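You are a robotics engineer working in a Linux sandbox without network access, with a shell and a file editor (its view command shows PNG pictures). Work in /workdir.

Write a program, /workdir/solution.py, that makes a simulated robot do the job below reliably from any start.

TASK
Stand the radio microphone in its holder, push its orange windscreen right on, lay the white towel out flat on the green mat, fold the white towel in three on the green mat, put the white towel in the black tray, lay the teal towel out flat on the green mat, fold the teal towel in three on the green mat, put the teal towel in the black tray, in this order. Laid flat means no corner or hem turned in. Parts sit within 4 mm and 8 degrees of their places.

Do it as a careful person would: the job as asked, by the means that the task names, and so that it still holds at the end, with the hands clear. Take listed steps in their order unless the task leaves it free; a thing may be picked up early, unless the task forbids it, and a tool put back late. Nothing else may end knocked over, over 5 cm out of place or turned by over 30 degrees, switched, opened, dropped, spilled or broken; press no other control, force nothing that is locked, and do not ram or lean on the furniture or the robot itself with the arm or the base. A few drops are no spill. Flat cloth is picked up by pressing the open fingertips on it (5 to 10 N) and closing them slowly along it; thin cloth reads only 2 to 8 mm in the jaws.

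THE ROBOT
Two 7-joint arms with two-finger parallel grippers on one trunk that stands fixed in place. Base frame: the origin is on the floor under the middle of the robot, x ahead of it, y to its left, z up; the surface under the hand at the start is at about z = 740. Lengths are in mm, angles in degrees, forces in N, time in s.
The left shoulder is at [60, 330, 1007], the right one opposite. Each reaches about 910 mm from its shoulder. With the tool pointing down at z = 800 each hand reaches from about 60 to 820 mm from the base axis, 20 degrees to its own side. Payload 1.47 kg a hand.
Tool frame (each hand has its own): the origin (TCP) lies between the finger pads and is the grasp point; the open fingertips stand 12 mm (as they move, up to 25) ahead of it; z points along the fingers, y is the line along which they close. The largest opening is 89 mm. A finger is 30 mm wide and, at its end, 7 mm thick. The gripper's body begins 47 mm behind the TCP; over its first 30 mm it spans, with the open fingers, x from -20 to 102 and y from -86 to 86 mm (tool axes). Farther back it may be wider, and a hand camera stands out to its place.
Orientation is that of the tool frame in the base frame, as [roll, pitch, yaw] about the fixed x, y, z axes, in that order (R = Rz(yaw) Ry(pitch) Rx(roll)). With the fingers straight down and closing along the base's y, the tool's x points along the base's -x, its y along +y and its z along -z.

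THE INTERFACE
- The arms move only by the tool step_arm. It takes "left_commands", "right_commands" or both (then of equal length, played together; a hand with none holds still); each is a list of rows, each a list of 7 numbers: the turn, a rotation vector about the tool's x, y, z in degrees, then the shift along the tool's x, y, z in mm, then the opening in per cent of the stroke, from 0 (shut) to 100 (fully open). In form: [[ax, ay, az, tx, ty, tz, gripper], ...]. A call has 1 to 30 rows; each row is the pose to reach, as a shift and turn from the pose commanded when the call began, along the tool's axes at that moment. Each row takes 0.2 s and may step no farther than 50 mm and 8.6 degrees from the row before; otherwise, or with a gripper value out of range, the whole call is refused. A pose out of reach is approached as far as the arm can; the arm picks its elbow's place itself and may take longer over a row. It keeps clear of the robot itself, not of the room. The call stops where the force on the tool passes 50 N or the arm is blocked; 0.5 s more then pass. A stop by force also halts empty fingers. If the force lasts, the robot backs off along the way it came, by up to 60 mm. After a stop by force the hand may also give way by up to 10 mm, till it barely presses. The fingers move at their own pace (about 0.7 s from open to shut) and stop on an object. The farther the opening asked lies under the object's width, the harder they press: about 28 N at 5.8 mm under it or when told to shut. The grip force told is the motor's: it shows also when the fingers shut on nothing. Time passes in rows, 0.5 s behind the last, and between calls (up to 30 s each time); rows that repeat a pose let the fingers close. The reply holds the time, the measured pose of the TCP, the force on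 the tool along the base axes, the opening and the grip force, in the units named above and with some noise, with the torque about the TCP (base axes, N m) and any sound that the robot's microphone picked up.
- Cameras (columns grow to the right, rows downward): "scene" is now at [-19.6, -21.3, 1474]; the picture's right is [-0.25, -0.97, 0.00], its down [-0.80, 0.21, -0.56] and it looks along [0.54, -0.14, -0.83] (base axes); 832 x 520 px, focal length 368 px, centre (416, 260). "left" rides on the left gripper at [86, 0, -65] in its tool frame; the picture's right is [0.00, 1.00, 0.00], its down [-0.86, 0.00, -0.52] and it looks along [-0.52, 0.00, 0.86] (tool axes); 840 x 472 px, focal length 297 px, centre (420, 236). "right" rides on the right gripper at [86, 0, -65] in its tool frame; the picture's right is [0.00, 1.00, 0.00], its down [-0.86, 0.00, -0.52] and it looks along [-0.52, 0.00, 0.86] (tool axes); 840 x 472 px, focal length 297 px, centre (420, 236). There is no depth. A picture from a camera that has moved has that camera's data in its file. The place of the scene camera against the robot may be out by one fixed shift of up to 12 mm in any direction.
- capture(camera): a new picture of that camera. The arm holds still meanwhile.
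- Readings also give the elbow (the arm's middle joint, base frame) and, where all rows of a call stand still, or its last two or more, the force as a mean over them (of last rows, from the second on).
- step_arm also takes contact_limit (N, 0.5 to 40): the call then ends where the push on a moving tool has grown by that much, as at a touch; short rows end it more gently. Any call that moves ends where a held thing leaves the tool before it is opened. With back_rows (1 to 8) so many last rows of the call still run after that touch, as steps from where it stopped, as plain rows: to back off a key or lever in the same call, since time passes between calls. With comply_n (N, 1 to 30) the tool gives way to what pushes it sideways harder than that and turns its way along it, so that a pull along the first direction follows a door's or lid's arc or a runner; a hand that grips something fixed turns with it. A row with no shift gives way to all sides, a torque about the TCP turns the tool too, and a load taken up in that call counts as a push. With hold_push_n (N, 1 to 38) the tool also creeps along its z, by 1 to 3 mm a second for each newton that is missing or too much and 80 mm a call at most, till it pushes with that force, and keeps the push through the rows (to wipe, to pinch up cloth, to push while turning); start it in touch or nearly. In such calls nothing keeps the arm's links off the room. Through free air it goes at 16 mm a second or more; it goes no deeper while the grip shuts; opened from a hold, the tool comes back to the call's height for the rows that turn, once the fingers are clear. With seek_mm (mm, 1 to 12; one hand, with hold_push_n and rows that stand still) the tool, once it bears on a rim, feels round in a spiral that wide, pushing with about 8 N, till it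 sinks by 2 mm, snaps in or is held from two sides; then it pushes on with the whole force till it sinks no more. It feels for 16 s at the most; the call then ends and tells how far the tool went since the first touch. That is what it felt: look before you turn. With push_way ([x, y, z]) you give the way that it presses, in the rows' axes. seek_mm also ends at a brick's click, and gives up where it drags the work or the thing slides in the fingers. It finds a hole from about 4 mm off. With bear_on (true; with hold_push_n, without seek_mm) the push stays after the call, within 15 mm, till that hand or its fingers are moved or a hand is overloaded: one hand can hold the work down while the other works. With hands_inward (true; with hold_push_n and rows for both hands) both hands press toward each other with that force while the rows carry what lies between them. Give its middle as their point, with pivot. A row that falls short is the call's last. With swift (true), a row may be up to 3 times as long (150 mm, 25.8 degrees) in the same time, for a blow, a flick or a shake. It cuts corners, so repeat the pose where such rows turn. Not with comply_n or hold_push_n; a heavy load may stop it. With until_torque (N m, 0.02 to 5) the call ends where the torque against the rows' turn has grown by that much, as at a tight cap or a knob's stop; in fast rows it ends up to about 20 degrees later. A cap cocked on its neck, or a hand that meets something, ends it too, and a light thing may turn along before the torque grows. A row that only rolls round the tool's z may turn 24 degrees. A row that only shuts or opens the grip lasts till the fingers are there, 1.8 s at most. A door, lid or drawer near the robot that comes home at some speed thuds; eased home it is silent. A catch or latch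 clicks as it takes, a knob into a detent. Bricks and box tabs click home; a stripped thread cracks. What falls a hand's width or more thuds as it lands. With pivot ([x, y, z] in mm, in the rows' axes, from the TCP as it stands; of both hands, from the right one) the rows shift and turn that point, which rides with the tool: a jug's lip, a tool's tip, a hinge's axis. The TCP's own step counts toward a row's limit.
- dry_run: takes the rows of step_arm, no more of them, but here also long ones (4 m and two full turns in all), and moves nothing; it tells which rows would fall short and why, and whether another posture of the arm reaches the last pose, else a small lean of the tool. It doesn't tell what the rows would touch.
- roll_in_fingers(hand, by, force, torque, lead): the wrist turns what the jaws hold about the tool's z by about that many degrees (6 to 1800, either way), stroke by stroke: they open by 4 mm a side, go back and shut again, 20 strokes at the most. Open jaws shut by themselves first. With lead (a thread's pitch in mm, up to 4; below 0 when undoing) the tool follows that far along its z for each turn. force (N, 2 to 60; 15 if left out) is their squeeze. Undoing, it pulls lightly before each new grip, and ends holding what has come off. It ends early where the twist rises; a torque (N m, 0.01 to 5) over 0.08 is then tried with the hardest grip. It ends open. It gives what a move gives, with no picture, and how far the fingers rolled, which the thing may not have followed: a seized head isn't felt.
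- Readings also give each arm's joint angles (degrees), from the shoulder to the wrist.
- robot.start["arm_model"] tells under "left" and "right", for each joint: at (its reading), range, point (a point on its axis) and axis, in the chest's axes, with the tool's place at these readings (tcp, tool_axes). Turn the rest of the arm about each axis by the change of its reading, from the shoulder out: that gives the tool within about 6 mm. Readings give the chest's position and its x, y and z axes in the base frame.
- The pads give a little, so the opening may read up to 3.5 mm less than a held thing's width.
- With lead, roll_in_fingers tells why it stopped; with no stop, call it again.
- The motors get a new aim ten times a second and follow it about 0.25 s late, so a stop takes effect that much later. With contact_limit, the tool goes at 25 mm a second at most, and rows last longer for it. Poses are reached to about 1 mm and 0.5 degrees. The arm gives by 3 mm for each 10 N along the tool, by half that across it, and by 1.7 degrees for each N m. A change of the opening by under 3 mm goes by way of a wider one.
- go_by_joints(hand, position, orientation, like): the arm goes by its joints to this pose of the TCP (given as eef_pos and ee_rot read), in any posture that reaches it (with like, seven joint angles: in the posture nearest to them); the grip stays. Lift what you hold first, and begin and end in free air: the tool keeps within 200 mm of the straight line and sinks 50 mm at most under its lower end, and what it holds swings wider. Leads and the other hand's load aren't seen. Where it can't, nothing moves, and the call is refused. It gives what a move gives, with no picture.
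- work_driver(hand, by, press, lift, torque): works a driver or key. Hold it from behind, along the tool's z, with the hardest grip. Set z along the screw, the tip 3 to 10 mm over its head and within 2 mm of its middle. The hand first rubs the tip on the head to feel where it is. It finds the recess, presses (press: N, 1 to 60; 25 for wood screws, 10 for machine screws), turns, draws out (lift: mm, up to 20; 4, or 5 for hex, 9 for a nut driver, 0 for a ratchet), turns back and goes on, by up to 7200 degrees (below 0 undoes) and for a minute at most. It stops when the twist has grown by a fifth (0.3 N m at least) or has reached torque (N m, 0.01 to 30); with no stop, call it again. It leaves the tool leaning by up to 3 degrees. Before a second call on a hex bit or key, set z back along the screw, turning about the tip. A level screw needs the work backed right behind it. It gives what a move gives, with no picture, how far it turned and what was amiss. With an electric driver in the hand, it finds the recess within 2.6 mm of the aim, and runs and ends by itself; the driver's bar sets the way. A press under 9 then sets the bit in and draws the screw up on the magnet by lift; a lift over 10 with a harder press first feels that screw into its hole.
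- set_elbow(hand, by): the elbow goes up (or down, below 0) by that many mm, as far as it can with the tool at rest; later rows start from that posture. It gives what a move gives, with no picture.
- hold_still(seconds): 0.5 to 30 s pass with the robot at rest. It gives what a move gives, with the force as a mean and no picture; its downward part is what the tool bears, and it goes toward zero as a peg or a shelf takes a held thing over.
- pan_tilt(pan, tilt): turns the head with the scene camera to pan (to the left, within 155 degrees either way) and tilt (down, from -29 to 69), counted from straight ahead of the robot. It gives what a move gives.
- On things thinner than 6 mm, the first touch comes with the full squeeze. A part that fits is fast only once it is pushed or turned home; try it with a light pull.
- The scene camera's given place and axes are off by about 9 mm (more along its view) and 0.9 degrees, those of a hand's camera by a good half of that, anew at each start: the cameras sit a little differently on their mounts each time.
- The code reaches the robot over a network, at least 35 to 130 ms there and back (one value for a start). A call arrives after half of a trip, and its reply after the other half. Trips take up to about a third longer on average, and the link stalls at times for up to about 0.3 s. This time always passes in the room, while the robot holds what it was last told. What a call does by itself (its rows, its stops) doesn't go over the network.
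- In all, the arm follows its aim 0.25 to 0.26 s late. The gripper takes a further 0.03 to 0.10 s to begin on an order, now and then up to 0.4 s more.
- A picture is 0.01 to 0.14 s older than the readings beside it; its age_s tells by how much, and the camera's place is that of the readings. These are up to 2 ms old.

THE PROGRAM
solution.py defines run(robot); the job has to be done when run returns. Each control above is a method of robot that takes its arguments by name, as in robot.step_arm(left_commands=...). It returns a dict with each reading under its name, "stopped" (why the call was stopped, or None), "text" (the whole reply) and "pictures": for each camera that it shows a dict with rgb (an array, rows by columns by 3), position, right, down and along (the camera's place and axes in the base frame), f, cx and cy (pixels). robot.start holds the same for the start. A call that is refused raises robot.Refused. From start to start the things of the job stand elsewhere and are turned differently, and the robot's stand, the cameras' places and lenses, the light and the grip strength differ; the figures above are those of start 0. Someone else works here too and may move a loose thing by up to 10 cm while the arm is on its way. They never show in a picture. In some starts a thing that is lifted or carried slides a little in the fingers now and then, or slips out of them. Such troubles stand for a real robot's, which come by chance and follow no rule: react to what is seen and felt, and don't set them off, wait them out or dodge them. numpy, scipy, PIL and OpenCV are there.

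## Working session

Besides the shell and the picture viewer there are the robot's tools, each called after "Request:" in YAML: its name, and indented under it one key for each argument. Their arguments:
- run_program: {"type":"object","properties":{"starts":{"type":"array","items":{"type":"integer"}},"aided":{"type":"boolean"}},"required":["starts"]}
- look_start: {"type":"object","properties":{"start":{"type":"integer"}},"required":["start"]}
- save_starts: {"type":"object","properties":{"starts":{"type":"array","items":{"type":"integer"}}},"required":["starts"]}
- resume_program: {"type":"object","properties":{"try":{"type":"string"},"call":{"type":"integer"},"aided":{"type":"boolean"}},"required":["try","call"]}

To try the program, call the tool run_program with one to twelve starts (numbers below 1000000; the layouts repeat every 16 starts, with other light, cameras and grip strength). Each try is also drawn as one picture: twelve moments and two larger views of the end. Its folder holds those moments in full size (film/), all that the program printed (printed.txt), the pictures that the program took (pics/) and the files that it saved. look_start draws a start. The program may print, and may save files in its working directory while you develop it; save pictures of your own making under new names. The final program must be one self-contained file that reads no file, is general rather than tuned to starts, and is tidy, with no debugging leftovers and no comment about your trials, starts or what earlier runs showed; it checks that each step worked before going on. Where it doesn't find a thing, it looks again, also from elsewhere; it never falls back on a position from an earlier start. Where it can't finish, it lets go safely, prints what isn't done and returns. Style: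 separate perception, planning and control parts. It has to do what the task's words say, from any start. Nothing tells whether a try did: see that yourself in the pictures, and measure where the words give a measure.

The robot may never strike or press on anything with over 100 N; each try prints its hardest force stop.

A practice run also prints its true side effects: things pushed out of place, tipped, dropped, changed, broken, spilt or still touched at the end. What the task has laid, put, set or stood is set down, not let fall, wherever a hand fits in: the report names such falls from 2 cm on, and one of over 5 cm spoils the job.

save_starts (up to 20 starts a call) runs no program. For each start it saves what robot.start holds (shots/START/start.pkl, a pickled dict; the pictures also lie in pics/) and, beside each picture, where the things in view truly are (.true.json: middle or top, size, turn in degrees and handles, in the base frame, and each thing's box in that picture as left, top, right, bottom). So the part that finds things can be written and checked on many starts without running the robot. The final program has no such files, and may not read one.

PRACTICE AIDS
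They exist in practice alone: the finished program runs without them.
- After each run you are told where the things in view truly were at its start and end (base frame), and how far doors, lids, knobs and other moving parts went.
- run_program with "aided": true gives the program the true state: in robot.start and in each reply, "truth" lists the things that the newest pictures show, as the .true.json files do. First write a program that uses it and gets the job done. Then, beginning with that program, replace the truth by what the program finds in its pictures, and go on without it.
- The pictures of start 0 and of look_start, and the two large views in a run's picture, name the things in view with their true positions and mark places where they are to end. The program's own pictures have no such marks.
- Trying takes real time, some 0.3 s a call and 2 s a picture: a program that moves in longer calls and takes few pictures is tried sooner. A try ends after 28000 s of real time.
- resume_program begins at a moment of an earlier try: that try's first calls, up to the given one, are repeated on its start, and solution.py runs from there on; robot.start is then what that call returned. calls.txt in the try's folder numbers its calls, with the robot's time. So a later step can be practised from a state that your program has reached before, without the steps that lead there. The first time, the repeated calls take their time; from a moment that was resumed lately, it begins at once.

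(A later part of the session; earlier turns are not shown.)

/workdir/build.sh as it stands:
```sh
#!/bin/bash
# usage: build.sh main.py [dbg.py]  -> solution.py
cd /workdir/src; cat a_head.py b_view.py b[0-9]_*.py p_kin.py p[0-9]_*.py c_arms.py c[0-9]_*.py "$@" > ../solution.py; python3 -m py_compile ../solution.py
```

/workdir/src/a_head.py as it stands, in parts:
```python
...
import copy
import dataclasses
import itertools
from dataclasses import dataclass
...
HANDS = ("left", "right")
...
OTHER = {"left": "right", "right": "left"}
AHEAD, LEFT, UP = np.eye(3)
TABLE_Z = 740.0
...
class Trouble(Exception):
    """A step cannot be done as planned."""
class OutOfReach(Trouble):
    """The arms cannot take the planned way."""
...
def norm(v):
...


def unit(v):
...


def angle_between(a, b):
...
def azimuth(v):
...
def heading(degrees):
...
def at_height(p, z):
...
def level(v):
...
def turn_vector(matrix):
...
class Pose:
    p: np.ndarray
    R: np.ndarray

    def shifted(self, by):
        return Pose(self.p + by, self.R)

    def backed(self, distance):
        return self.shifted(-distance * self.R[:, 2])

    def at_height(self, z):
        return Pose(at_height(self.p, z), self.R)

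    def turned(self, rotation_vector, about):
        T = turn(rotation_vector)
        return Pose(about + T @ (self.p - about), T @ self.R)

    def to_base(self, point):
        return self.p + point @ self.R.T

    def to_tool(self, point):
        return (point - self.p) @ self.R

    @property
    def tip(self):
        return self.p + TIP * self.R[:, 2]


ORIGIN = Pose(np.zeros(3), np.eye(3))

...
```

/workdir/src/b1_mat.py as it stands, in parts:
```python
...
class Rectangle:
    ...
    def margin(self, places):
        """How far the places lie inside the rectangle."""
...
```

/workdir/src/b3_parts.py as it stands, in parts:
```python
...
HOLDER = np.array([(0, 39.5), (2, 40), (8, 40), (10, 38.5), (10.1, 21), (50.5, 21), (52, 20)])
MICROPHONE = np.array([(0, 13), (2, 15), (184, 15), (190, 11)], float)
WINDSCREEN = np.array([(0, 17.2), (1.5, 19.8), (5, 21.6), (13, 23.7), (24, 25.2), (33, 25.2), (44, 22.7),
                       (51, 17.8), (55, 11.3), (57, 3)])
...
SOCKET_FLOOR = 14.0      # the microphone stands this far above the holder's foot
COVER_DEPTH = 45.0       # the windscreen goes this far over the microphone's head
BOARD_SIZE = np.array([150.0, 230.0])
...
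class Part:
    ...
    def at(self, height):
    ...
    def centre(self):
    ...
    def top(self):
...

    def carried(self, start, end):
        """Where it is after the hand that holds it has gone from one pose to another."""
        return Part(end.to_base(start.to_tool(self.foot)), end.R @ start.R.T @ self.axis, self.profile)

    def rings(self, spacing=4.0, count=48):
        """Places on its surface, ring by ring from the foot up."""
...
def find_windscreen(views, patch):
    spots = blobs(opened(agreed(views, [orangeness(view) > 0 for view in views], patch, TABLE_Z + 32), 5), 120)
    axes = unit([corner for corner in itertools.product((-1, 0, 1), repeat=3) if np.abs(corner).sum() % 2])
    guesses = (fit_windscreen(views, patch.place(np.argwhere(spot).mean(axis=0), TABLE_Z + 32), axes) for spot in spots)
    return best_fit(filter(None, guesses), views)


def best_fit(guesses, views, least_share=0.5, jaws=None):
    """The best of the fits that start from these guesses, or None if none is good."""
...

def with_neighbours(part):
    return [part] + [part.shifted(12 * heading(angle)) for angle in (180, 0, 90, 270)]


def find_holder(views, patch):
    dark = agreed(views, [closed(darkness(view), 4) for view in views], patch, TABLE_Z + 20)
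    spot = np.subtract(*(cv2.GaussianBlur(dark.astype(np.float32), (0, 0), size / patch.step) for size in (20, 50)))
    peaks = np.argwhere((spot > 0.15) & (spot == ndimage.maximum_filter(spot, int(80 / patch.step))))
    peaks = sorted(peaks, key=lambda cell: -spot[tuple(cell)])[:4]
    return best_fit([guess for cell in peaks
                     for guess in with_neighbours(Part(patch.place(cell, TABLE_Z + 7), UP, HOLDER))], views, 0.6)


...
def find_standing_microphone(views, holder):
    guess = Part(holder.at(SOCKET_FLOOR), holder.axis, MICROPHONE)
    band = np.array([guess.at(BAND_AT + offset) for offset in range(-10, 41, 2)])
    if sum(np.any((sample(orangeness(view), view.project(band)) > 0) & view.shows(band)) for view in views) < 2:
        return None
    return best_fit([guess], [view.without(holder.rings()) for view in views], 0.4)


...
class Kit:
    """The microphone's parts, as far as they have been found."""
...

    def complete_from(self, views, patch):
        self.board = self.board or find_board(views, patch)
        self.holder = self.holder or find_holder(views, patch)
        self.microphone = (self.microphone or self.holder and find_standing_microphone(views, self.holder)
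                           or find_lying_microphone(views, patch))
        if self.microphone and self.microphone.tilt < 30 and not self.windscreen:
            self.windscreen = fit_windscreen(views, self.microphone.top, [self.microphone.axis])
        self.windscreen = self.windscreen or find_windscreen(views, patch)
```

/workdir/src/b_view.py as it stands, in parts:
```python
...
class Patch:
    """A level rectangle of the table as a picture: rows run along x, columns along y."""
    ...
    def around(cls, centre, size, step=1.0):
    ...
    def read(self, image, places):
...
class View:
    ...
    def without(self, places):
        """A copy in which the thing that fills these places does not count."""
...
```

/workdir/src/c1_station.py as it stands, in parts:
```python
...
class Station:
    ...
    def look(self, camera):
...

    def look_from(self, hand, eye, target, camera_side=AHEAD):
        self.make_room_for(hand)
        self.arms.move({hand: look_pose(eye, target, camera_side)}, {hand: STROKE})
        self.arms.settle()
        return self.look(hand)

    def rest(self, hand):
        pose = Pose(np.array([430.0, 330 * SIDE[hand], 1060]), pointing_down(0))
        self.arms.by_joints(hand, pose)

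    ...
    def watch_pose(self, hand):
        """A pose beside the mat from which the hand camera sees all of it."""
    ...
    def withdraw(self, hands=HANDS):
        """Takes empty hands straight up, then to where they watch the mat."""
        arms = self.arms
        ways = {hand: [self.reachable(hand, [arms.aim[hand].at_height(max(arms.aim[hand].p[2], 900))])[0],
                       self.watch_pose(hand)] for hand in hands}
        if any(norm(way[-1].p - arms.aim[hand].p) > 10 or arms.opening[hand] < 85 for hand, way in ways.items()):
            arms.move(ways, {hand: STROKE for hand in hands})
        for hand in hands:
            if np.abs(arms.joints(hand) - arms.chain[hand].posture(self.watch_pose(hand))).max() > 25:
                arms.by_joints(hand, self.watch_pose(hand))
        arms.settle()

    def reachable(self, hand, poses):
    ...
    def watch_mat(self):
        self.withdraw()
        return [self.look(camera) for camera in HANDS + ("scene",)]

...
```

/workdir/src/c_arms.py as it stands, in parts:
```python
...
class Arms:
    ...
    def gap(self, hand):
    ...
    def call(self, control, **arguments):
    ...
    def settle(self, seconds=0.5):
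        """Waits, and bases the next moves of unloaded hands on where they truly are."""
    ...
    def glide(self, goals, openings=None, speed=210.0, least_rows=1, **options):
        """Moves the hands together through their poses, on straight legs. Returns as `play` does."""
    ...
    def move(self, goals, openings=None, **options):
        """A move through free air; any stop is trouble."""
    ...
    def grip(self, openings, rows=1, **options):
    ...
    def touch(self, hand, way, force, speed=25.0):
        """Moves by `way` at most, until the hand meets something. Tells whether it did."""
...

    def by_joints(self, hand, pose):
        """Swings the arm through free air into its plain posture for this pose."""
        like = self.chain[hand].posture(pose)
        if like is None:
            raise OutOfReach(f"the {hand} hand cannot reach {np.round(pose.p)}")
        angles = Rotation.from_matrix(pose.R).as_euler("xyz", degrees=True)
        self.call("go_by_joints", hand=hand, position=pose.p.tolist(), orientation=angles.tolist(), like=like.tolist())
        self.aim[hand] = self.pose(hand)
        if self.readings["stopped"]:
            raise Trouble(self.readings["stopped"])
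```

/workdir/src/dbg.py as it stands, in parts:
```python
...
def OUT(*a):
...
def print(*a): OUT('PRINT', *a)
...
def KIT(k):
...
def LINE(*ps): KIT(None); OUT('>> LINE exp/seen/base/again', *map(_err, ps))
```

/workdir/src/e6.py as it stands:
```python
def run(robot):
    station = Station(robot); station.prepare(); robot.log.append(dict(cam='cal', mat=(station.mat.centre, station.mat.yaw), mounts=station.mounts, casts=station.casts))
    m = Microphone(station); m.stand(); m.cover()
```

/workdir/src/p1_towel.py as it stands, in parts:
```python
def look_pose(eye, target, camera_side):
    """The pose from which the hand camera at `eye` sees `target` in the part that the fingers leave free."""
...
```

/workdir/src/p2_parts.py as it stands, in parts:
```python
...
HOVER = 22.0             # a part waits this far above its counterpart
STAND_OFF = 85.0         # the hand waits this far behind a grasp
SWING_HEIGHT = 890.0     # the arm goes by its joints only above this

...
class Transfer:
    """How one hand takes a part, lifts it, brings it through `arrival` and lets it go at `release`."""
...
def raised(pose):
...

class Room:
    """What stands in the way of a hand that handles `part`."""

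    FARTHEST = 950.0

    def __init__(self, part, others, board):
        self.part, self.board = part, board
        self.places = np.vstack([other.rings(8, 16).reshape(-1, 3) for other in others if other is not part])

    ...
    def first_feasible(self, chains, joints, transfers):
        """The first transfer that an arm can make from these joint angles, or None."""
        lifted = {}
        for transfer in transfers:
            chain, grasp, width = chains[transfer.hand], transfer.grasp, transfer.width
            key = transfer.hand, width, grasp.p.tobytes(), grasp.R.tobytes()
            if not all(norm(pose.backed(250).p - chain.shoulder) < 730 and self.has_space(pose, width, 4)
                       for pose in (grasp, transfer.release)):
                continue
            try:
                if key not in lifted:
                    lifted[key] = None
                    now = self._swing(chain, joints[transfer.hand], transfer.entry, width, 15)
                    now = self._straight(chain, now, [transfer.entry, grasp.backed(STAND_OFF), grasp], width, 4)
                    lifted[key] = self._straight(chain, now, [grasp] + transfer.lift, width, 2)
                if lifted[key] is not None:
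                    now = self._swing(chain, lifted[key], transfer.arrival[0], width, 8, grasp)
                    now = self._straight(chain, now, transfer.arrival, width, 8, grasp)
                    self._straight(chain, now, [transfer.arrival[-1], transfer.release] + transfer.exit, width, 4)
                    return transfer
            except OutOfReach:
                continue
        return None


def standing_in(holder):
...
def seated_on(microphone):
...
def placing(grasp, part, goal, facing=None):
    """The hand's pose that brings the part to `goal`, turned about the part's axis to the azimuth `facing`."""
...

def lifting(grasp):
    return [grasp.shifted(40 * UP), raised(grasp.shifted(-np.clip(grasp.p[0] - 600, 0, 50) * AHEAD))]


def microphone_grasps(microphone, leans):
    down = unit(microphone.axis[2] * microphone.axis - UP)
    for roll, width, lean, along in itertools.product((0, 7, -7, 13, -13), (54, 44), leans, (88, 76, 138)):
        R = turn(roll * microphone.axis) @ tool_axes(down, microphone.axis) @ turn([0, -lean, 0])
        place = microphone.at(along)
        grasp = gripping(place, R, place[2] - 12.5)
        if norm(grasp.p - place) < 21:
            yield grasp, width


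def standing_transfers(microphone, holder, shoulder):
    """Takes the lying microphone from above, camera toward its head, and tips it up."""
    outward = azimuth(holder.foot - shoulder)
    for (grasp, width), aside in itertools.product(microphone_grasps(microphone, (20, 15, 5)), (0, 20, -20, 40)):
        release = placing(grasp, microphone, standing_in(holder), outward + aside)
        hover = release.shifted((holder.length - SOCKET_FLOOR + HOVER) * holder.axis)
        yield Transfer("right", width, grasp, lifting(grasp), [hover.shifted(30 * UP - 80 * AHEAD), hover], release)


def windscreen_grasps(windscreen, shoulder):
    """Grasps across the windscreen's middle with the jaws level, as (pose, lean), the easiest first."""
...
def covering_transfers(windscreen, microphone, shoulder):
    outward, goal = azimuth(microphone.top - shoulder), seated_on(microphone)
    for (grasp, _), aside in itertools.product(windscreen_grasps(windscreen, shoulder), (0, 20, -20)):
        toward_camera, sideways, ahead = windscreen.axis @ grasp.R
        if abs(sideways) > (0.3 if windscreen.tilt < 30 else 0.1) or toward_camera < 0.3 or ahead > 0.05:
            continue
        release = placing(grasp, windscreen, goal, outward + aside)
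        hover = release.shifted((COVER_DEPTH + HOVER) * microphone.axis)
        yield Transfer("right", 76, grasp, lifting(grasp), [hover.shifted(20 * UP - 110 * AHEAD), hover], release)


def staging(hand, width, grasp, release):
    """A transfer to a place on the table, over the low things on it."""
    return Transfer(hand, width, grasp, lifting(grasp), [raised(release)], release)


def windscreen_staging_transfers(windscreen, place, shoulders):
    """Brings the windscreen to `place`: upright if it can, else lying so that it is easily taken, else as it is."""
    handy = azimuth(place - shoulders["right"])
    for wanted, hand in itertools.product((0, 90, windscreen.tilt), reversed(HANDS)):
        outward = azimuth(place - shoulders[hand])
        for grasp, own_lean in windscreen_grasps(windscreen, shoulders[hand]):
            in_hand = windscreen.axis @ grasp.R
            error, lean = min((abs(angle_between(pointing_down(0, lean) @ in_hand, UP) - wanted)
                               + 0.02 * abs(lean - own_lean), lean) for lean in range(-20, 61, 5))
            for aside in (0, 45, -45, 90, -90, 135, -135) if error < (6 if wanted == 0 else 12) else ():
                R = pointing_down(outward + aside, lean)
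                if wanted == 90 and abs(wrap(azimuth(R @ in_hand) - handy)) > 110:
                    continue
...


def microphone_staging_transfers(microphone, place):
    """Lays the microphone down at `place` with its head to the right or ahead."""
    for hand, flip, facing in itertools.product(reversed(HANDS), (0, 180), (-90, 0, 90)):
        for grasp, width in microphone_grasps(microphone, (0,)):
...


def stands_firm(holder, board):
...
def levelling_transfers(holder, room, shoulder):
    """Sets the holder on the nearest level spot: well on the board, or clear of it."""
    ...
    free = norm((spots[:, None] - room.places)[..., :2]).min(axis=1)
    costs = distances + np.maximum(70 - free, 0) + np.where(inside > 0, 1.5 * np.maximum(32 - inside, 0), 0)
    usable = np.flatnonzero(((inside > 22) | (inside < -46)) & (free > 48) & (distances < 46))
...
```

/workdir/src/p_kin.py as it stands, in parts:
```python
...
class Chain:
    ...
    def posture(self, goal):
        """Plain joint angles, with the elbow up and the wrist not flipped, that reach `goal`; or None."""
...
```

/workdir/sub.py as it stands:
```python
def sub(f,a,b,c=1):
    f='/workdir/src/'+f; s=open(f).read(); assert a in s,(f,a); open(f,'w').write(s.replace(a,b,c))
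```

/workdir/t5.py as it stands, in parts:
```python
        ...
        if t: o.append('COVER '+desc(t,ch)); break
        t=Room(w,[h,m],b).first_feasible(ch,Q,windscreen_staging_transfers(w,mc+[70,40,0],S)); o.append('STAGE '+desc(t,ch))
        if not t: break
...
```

View /workdir/tmp/a.png

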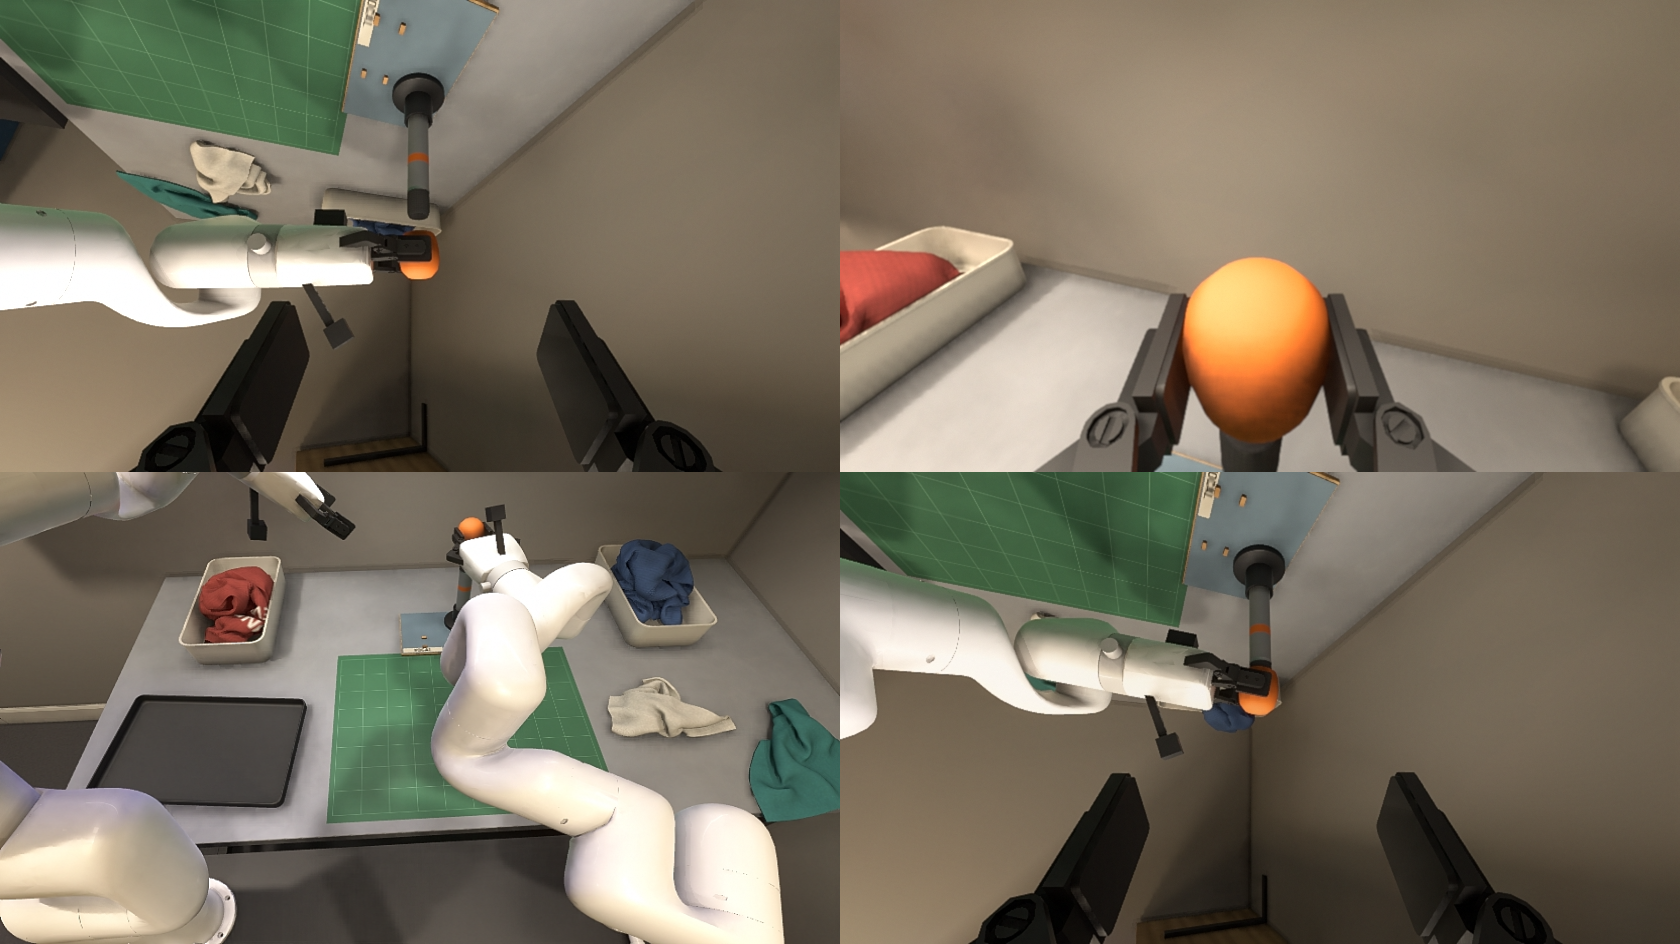

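```bash
cd /workdir && cat > src/c2_microphone.py <<'E'
# ----------------------------------------------------------------------------
# Control: the microphone
# ----------------------------------------------------------------------------

class Handling:
    """Carries out one transfer of one part."""

    def __init__(self, station, transfer, part):
        self.station, self.arms = station, station.arms
        self.transfer, self.hand, self.part = transfer, transfer.hand, part
        self.in_hand = None

    @property
    def aim(self):
        return self.arms.aim[self.hand]

    def _go(self, way, speed=100):
        self.arms.move({self.hand: way}, speed=speed)

    def _holds(self):
        return self.arms.opening[self.hand] < 1 and self.arms.gap(self.hand) > 20

    def _shut(self):
        self.arms.grip({self.hand: 0.0}, rows=4)
        self.arms.settle()
        if not self._holds():
            raise Trouble("the fingers shut on nothing")

    def _grasp(self):
        arms, hand, grasp = self.arms, self.hand, self.transfer.grasp
        arms.swing(hand, self.transfer.entry)
        arms.move({hand: grasp.backed(STAND_OFF)}, {hand: self.transfer.width})
        if not is_still_there(self.part, self.station.look_round()):
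            raise Trouble("the part has moved")
        self._go(grasp.backed(60))
        if arms.touch(hand, grasp.p - self.aim.p, force=6) and norm(self.aim.p - grasp.p) > 4:
            raise Trouble("the fingers met something on their way")
        self._shut()
        self.in_hand = self.part.carried(arms.pose(hand), ORIGIN)

    def _carry(self):
        self._go(self.transfer.lift)
        self.arms.swing(self.hand, self.transfer.arrival[0])

    def _lower_onto(self, pose):
        self._go(pose.shifted(20 * UP))
        self.arms.touch(self.hand, -30 * UP, force=3, speed=10)

    def _leave(self):
        self.arms.grip({self.hand: self.transfer.width}, rows=3)
        self.arms.glide({self.hand: leaving(self.aim)}, speed=100)
        self.arms.swing(self.hand, self.station.watch_pose(self.hand))

    def _line_up(self, base, goal, height):
        """Brings the held part `height` over its `goal` on `base`, also if it has slid in the fingers."""
        eye = np.array([min(base.top[0] - 130, 640), base.top[1] + 340, base.top[2] / 2 + 620])
        self.arms.glide({"left": look_pose(eye, base.top - 90 * UP, level(eye - base.top))})
        self._go(self.transfer.arrival)
        for _ in range(4):
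            views, pose = self.station.look_round(), self.arms.pose(self.hand)
            part = find_held(self.in_hand.carried(ORIGIN, pose), pose, views) if self._holds() else None
            if part is None:
                raise Trouble("the part is not in the fingers as it was taken")
            LINE(self.in_hand.carried(ORIGIN, pose), part, base)
            if not is_still_there(base, [view.without(part.rings()) for view in views]):
                raise Trouble("the holder has moved")
            self.in_hand = part.carried(pose, ORIGIN)
            hover = placing(pose, part, goal).shifted(height * goal.axis)
            self._go(hover, speed=45)
            if norm(hover.p - pose.p) < 4 and angle_between(part.axis, goal.axis) < 4:
                return

    def _push_home(self, axis, distance, depth):
        """Pushes the held part `distance` along -axis; over the last `depth` it is inside its counterpart."""
        arms, hand = self.arms, self.hand
        home = self.aim.p - distance * axis
        for force in (7, 9, 11, 13):
            arms.touch(hand, -((self.aim.p - home) @ axis + 12) * axis, force, speed=12)
            short = (arms.pose(hand).p - home) @ axis
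            if "snap" in arms.readings["text"] or short < 4 and (self.part.profile is MICROPHONE or force > 9):
                return
            if short > depth - 8:
                arms.grip({hand: 0.0}, rows=2, hold_push_n=8, seek_mm=5, push_way=(-axis @ self.aim.R).tolist())
            elif force > 7 or self.part.profile is WINDSCREEN:
                arms.grip({hand: arms.gap(hand) + 8}, rows=2)       # lets a jammed part right itself
                self._shut()
        raise Trouble("the part does not go home")

    def set_down(self):
        self._grasp()
        self._carry()
        self._lower_onto(self.transfer.release)
        self._leave()

    def mount(self, base, goal):
        depth = (base.top - goal.foot) @ goal.axis
        self._grasp()
        self._carry()
        self._line_up(base, goal, depth + HOVER)
        self._push_home(goal.axis, depth + HOVER, depth)
        self._leave()

    def press_on(self, goal):
        self._grasp()
        self._push_home(goal.axis, (self.part.foot - goal.foot) @ goal.axis, COVER_DEPTH)
        self._leave()

    def abandon(self):
        """Puts a part that is still held back where it was taken, and clears the hand away."""
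        self.arms.settle()
        if self._holds() and self.transfer.lift:
            self.arms.glide({self.hand: self.aim.at_height(max(self.aim.p[2], self.transfer.arrival[-1].p[2]))}, speed=45)
            self.arms.swing(self.hand, self.transfer.arrival[0])
            self.arms.swing(self.hand, self.transfer.lift[-1])
            self._go(self.transfer.lift[0])
            self._lower_onto(self.transfer.grasp)
        self._leave()


class Microphone:
    """Stands the microphone in its holder and pushes the windscreen on; looks again after every transfer."""

    def __init__(self, station):
        self.station, self.arms = station, station.arms
        self.shoulders = {hand: chain.shoulder for hand, chain in self.arms.chain.items()}
        self.table = Patch.around([570, station.mat.centre[1]], np.array([800, 1300]), step=2)
        self.kit = None

    def survey(self):
        station, self.kit = self.station, Kit()
        views = station.watch_mat()
        self.kit.complete_from(views, self.table)
        for hand, ahead, aside in (("right", 330, -120), ("left", 330, 200), ("right", 0, -300), ("left", 0, 350)):
            if self.kit.missing:
                OUT('missing', self.kit.missing)
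                target = station.mat.centre + ahead * AHEAD + aside * LEFT
                views = [station.look_from(hand, at_height([540, target[1]], 1160), target),
                         station.look(OTHER[hand]), station.look("scene")]
                self.kit.complete_from(views, self.table)
                station.withdraw()
        if self.kit.missing:
            raise Trouble("not in sight: " + ", ".join(self.kit.missing))
        KIT(self.kit)
        return self.kit

    def _plan(self, part, transfers, others=None):
        joints = {hand: self.arms.joints(hand) for hand in HANDS}
        transfer = Room(part, others or self.kit.parts, self.kit.board).first_feasible(self.arms.chain, joints, transfers)
        return transfer and Handling(self.station, transfer, part)

    def _clearings(self):
        return [self.station.mat.to_base(place) for place in ((70, 40), (70, -150), (-40, 130))]

    def _plan_covering(self, microphone):
        kit = self.kit
        return self._plan(kit.windscreen, covering_transfers(kit.windscreen, microphone, self.shoulders["right"]),
                          [kit.holder, microphone])

    def _plan_windscreen_staging(self):
        windscreen = self.kit.windscreen
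        return self._plan(windscreen, windscreen_staging_transfers(windscreen, self._clearings(), self.shoulders))

    def _next_for_standing(self):
        """The next transfer toward the standing microphone, and what to do with it."""
        kit, shoulder = self.kit, self.shoulders["right"]
        handling = None
        if not stands_firm(kit.holder, kit.board):
            room = Room(kit.holder, kit.parts, kit.board)
            handling = self._plan(kit.holder, levelling_transfers(kit.holder, room, shoulder))
        if not handling and self.station.mat.margin(kit.windscreen.centre) < 0 and not self._plan_covering(standing_in(kit.holder)):
            handling = self._plan_windscreen_staging()
        if handling:
            return handling, handling.set_down
        handling = self._plan(kit.microphone, standing_transfers(kit.microphone, kit.holder, shoulder))
        if handling:
            return handling, lambda: handling.mount(kit.holder, standing_in(kit.holder))
        handling = self._plan(kit.microphone, microphone_staging_transfers(kit.microphone, self._clearings()))
        if handling:
            return handling, handling.set_down
        raise OutOfReach("no hand can bring the microphone to its holder")

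    def _next_for_covering(self):
        kit, goal = self.kit, seated_on(self.kit.microphone)
        if norm(kit.windscreen.foot - goal.foot) < COVER_DEPTH + 5:
            handling = self._plan(kit.windscreen, pressing_transfers(kit.windscreen, self.shoulders["right"]), [kit.holder])
            if handling:
                return handling, lambda: handling.press_on(goal)
        handling = self._plan_covering(kit.microphone)
        if handling:
            return handling, lambda: handling.mount(kit.microphone, goal)
        handling = self._plan_windscreen_staging()
        if handling:
            return handling, handling.set_down
        raise OutOfReach("no hand can bring the windscreen to the microphone")

    def _work_until(self, is_done):
        kit = self.kit or self.survey()
        for _ in range(9):
            if is_done(kit):
                return
            handling, action = self._next_for_covering() if kit.stands() else self._next_for_standing()
            try:
                action()
            except Trouble as trouble:
                print(f"Setting up the microphone: {trouble}; trying again.")
                handling.abandon()
            kit = self.survey()
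        if not is_done(kit):
            raise Trouble("too many tries")

    def stand(self):
        self._work_until(Kit.stands)

    def cover(self):
        self._work_until(Kit.is_covered)


E
python3 - <<'E'
from sub import sub
f='b3_parts.py'
sub(f,'COVER_DEPTH = 45.0','COVER_DEPTH = 40.5')
sub(f,'''def find_holder(''','''def is_still_there(part, views):
    seen = best_fit([part], views, 0.35)
    return seen is not None and norm(seen.centre - part.centre) < 7


def find_held(expected, jaws, views):
    """A held part: as expected unless the pictures clearly show that it has slid; None if they do not show it."""
    seen = best_fit(with_neighbours(expected, jaws.R[:, 0], jaws.R[:, 2]), views, 0.35, jaws)
    if seen is None:
        return None
    if expected.profile is WINDSCREEN:      # too round, between the fingers, to tell its axis
        seen = expected.shifted(seen.centre - expected.centre)
    aside = max(norm(np.cross(slide, expected.axis)) for slide in (seen.foot - expected.foot, seen.centre - expected.centre))
    return seen if aside > 2 or norm(seen.foot - expected.foot) > 4 else expected


def find_holder(''')
sub(f,'''def with_neighbours(part):
    return [part] + [part.shifted(12 * heading(angle)) for angle in (180, 0, 90, 270)]''','''def with_neighbours(part, *ways):
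    return [part] + [part.shifted(step * way) for way in ways for step in (-12, 12)]''')
sub(f,'''    return best_fit([guess for cell in peaks
                     for guess in with_neighbours(Part(patch.place(cell, TABLE_Z + 7), UP, HOLDER))], views, 0.6)
''','''    holder = best_fit([guess for cell in peaks for guess in
                       with_neighbours(Part(patch.place(cell, TABLE_Z + 7), UP, HOLDER), AHEAD, LEFT)], views, 0.6)
    return holder and holder.upright_within(3)
''')
sub(f,'''    return best_fit(filter(None, guesses), views)
''','''    windscreen = best_fit(filter(None, guesses), views)
    return windscreen and windscreen.upright_within(6)
''')
sub(f,'''    def carried(self''','''    def upright_within(self, degrees):
        """Exactly upright if it leans by less than that: it then stands on its flat foot."""
        return Part(self.centre - self.length / 2 * UP, UP, self.profile) if self.tilt < degrees else self

    def carried(self''')
sub(f,'''    def complete_from(''','''    def _is_over_holder(self, part, height, slack):
        offset = part.foot - self.holder.at(height)
        return abs(offset @ self.holder.axis) < slack and norm(offset) < 5 + height / 30

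    def is_covered(self):
        return self._is_over_holder(self.windscreen, SOCKET_FLOOR + self.microphone.length - COVER_DEPTH, 2.5)

    def stands(self):
        return self.microphone.tilt < 20 and self._is_over_holder(self.microphone, SOCKET_FLOOR, 4)

    def complete_from(''')
sub(f,'''    return best_fit([guess], [view.without(holder.rings()) for view in views], 0.4)
''','''    seen = best_fit([guess], [view.without(holder.rings()) for view in views], 0.35)
    return seen and seen.shifted(((guess.foot - seen.foot) @ seen.axis) * seen.axis)       # it rests on the socket's floor
''')
sub(f,'for offset in range(-10, 41, 2)]','for offset in range(-6, 13, 2)]')
f='p2_parts.py'
sub(f,'SWING_HEIGHT = 890.0','SWING_HEIGHT = 900.0')
sub(f,'''
    @property
    def exit(self):
        backed = self.release.backed(STAND_OFF)
        return [backed, raised(backed.shifted(40 * UP - 40 * AHEAD))]
''','')
sub(f,'''def lifting(grasp):
    return [grasp.shifted(40 * UP), raised(grasp.shifted(-np.clip(grasp.p[0] - 600, 0, 50) * AHEAD))]


''','')
sub(f,'''class Room:''','''def lifting(grasp):
    return [grasp.shifted(40 * UP), raised(grasp.shifted(-np.clip(grasp.p[0] - 600, 0, 50) * AHEAD))]


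def arriving(hover):
    """Comes from nearer and higher, with the fingers no flatter than the arm likes to swing them."""
    flatness = max(angle_between(hover.R[:, 2], -UP) - 55, 0)
    return [hover.turned(flatness * unit(swing(hover.R[:, 2], -UP)), hover.p).shifted(30 * UP - 95 * AHEAD), hover]


def leaving(release):
    backed = release.backed(STAND_OFF)
    return [backed, raised(backed.shifted(40 * UP - np.clip(backed.p[0] - 550, 0, 40) * AHEAD))]


class Room:''')
sub(f,'transfer.release] + transfer.exit','transfer.release] + leaving(transfer.release)')
sub(f,'[hover.shifted(30 * UP - 80 * AHEAD), hover]','arriving(hover)')
sub(f,'[hover.shifted(20 * UP - 110 * AHEAD), hover]','arriving(hover)')
sub(f,'''def staging(hand''','''def pressing_transfers(windscreen, shoulder):
    """Takes the windscreen where it sits part of the way on."""
    for grasp, _ in windscreen_grasps(windscreen, shoulder):
        yield Transfer("right", 76, grasp, [], [grasp], grasp)


def staging(hand''')
sub(f,'''def windscreen_staging_transfers(windscreen, place, shoulders):
    """Brings the windscreen to `place`: upright if it can, else lying so that it is easily taken, else as it is."""
    handy = azimuth(place - shoulders["right"])
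    for wanted, hand in itertools.product((0, 90, windscreen.tilt), reversed(HANDS)):
        outward = azimuth(place - shoulders[hand])
''','''def windscreen_staging_transfers(windscreen, places, shoulders):
    """Brings the windscreen to a place: upright if it can, else lying so that it is easily taken, else as it is."""
    for place, wanted, hand in itertools.product(places, (0, 90, windscreen.tilt), reversed(HANDS)):
        outward, handy = azimuth(place - shoulders[hand]), azimuth(place - shoulders["right"])
''')
sub(f,'''def microphone_staging_transfers(microphone, place):
    """Lays the microphone down at `place` with its head to the right or ahead."""
    for hand, flip, facing in itertools.product(reversed(HANDS), (0, 180), (-90, 0, 90)):''','''def microphone_staging_transfers(microphone, places):
    """Lays the microphone down at a place, best with its head to the right."""
    for place, hand, flip, facing in itertools.product(places, reversed(HANDS), (0, 180), (-90, 0, 90)):''')
sub(f,'''    costs = distances + np.maximum(70 - free, 0) + np.where(inside > 0, 1.5 * np.maximum(32 - inside, 0), 0)''',
'''    costs = distances ** 2 / 50 + np.maximum(70 - free, 0) + np.where(inside > 0, 1.5 * np.maximum(32 - inside, 0), 0)''')
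sub('a_head.py','import dataclasses\n','')
s=open('src/c_arms.py').read(); a=s.index('    def by_joints(')
s=s[:a]+'''    def by_joints(self, hand, pose):
        """Takes the arm through free air into its plain posture for this pose. Tells whether the robot found a way."""
        like = self.chain[hand].posture(pose)
        if like is None:
            return False
        angles = Rotation.from_matrix(pose.R).as_euler("xyz", degrees=True)
        try:
            self.call("go_by_joints", hand=hand, position=pose.p.tolist(), orientation=angles.tolist(), like=like.tolist())
        except Trouble:
            return False
        self.aim[hand] = self.pose(hand)
        if self.readings["stopped"]:
            raise Trouble(self.readings["stopped"])
        return True

    def swing(self, hand, pose):
        """A move by the joints if it is long and high above the table, else a straight one."""
        start = self.aim[hand]
        long = norm(pose.p - start.p) > 150 or norm(turn_vector(start.R.T @ pose.R)) > 40
        if not (long and min(start.p[2], pose.p[2]) > SWING_HEIGHT - 5 and self.by_joints(hand, pose)):
            self.move({hand: pose})


'''
open('src/c_arms.py','w').write(s)
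f='c1_station.py'
sub(f,'self.arms.by_joints(hand, pose)','''if not self.arms.by_joints(hand, pose):
            self.arms.move({hand: pose})''')
sub(f,'''    def look_from(''','''    def look_round(self):
        self.arms.settle()
        return [self.look(camera) for camera in HANDS + ("scene",)]

    def look_from(''')
sub(f,'''                arms.by_joints(hand, self.watch_pose(hand))
        arms.settle()
''','''                arms.by_joints(hand, self.watch_pose(hand))
''')
sub(f,'''        self.withdraw()
        return [self.look(camera) for camera in HANDS + ("scene",)]''','''        self.withdraw()
        return self.look_round()''')
E
sed -i 's/mc+\[70,40,0\]/[mc+[70,40,0]]/' t5.py; python3 t5.py | cut -c1-200; ./build.sh e6.py dbg.py
```

```text
{'left': array([ 25.3,  -4.6,  -1.9, 102.7,  17.4,  75. , 109.8]), 'right': array([-24.9,  -4.8,   3. , 100.2,  17.4,  91.7,  67.5])}
0 COVER r 24/40>5/40 q24,34,0,100,0,6,-0>5,2,-0,120,-1,18,2 | MIC r -73/-20>5/70 q-4,39,6,74,16,74,68>7,12,-1,137,3,-25,-1 0.1s
{'left': array([  6.7, -10. ,   3.5, 107.5,  19.1,  79.7,  97.1]), 'right': array([-12.3, -10.1,   3.2, 106.4,  18.8,  86.9,  79.2])}
1 COVER r 29/40>15/40 q29,34,-0,100,-0,6,0>18,5,-1,117,-4,19,6 | MIC r -87/-20>15/70  0.1s
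2 STAGE r 22/40>30/40 q22,42,0,86,0,12,-0>30,-1,-0,151,0,-11,-0 | COVER r 50/-20>15/68 q35,33,-2,81,-5,85,-15>14,1,-6,128,-59,-7,57 | MIC r -90/-20>15/70  0.9s
3 LEVEL -7 by 36 to -47 | COVER r 22/40>4/40 q22,30,0,106,0,4,-0>5,2,-0,122,-1,16,2 | MIC r -90/-20>4/70 q 0.1s
4 LEVEL 18 by 13 to 30 | COVER r 30/40>16/40 q30,31,0,105,-0,4,0>19,1,-1,121,-5,18,7 | MIC r -92/-20>16/70  0.2s
5 STAGE r 8/40>35/55 q28,35,-10,97,-15,9,27>35,11,-0,152,-0,-38,0 | COVER r 35/40>12/40 q35,-5,-0,156,-0,-11,-0>16,-1,-3,123,-18,18,15 | MIC r -104/-20>12/70 0.5s
6 LEVEL 2 by 28 to 27 | COVER r 25/40>10/40 q25,28,-0,110,-0,2,0>12,-1,-0,124,-3,17,4 | MIC r -93/-20>10/70  0.1s
7 LEVEL 6 by 28 to 27 | STAGE r 28/50>115/-20 q28,36,-0,104,-0,-10,0>40,8,-8,120,-22,57,-69 | COVER r -56/-10>6/87 q15,8,4,118,11,57,68>-17,-2,25,137,2,-10,-0 | MIC r -95/-20>6/70 q 0.8s
8 LEVEL 4 by 30 to 29 | COVER r 23/40>11/40 q23,24,-0,116,-0,-0,0>13,3,-1,119,-3,18,4 | MIC r -84/-20>11/70  0.1s
9 LEVEL 0 by 39 to 30 | STAGE r 15/40>35/40 q15,38,-0,93,-0,9,0>35,4,-0,146,0,-9,-0 | COVER r 35/40>15/40 q35,-5,0,157,0,-11,-0>18,3,-1,119,-5,18,6 | MIC r -89/-20>15/70  0.3s
10 LEVEL -6 by 36 to -46 | COVER r 27/40>5/40 q27,47,0,78,0,16,0>7,-1,-0,126,-2,16,3 | MIC r -100/-20>5/70  0.1s
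11 LEVEL -17 by 26 to -46 | COVER r 26/40>8/40 q26,32,-0,103,-0,5,0>10,5,-1,118,-3,17,3 | MIC r -82/-20>8/70 q 0.1s
12 LEVEL -2 by 41 to -46 | STAGE r 21/40>39/40 q21,49,-0,74,-0,17,-0>39,8,-0,140,-0,-8,-0 | COVER r 39/40>13/40 q39,-0,-0,151,-0,-11,-0>15,2,-1,122,-4,16,6 | MIC r -87/-20>13/70  0.4s
13 LEVEL -9 by 34 to -47 | STAGE r 37/40>39/40 q37,42,-0,86,-0,12,-0>39,8,-0,140,0,-8,-0 | COVER r 39/0>18/89 q39,22,-0,100,-0,58,0>26,20,-8,109,-9,-5,13 | MIC r -93/-20>18/70  0.8s
14 LEVEL 13 by 18 to 31 | STAGE r 16/40>30/40 q16,40,-0,90,0,10,-0>30,-1,-0,151,-0,-11,-0 | COVER r 30/40>10/40 q30,-10,-0,162,-0,-12,-0>12,-1,-1,123,-3,17,5 | MIC r -85/-20>10/70  0.4s
15 LEVEL 14 by 16 to 30 | STAGE r 27/40>35/55 q27,39,0,91,0,10,-0>35,11,-0,152,-0,-38,0 | COVER r 35/40>16/38 q35,-5,0,156,0,-11,-0>17,1,1,120,7,21,-2 | MIC r -96/-20>16/70  0.5s
```

```bash
cd /workdir && python3 - <<'E'
from sub import sub
sub('p2_parts.py','flatness = max(angle_between(hover.R[:, 2], -UP) - 55, 0)','flatness = np.clip(angle_between(hover.R[:, 2], -UP) - 55, 0, 15)')
sub('b3_parts.py','COVER_DEPTH, 2.5)','COVER_DEPTH, 3.5)')
sub('c2_microphone.py','''        raise Trouble("the part does not go home")''','''        if short > depth - 10:
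            raise Trouble("the part does not go in")''')
E
./build.sh e6.py dbg.py
```

```text
(no output)
```

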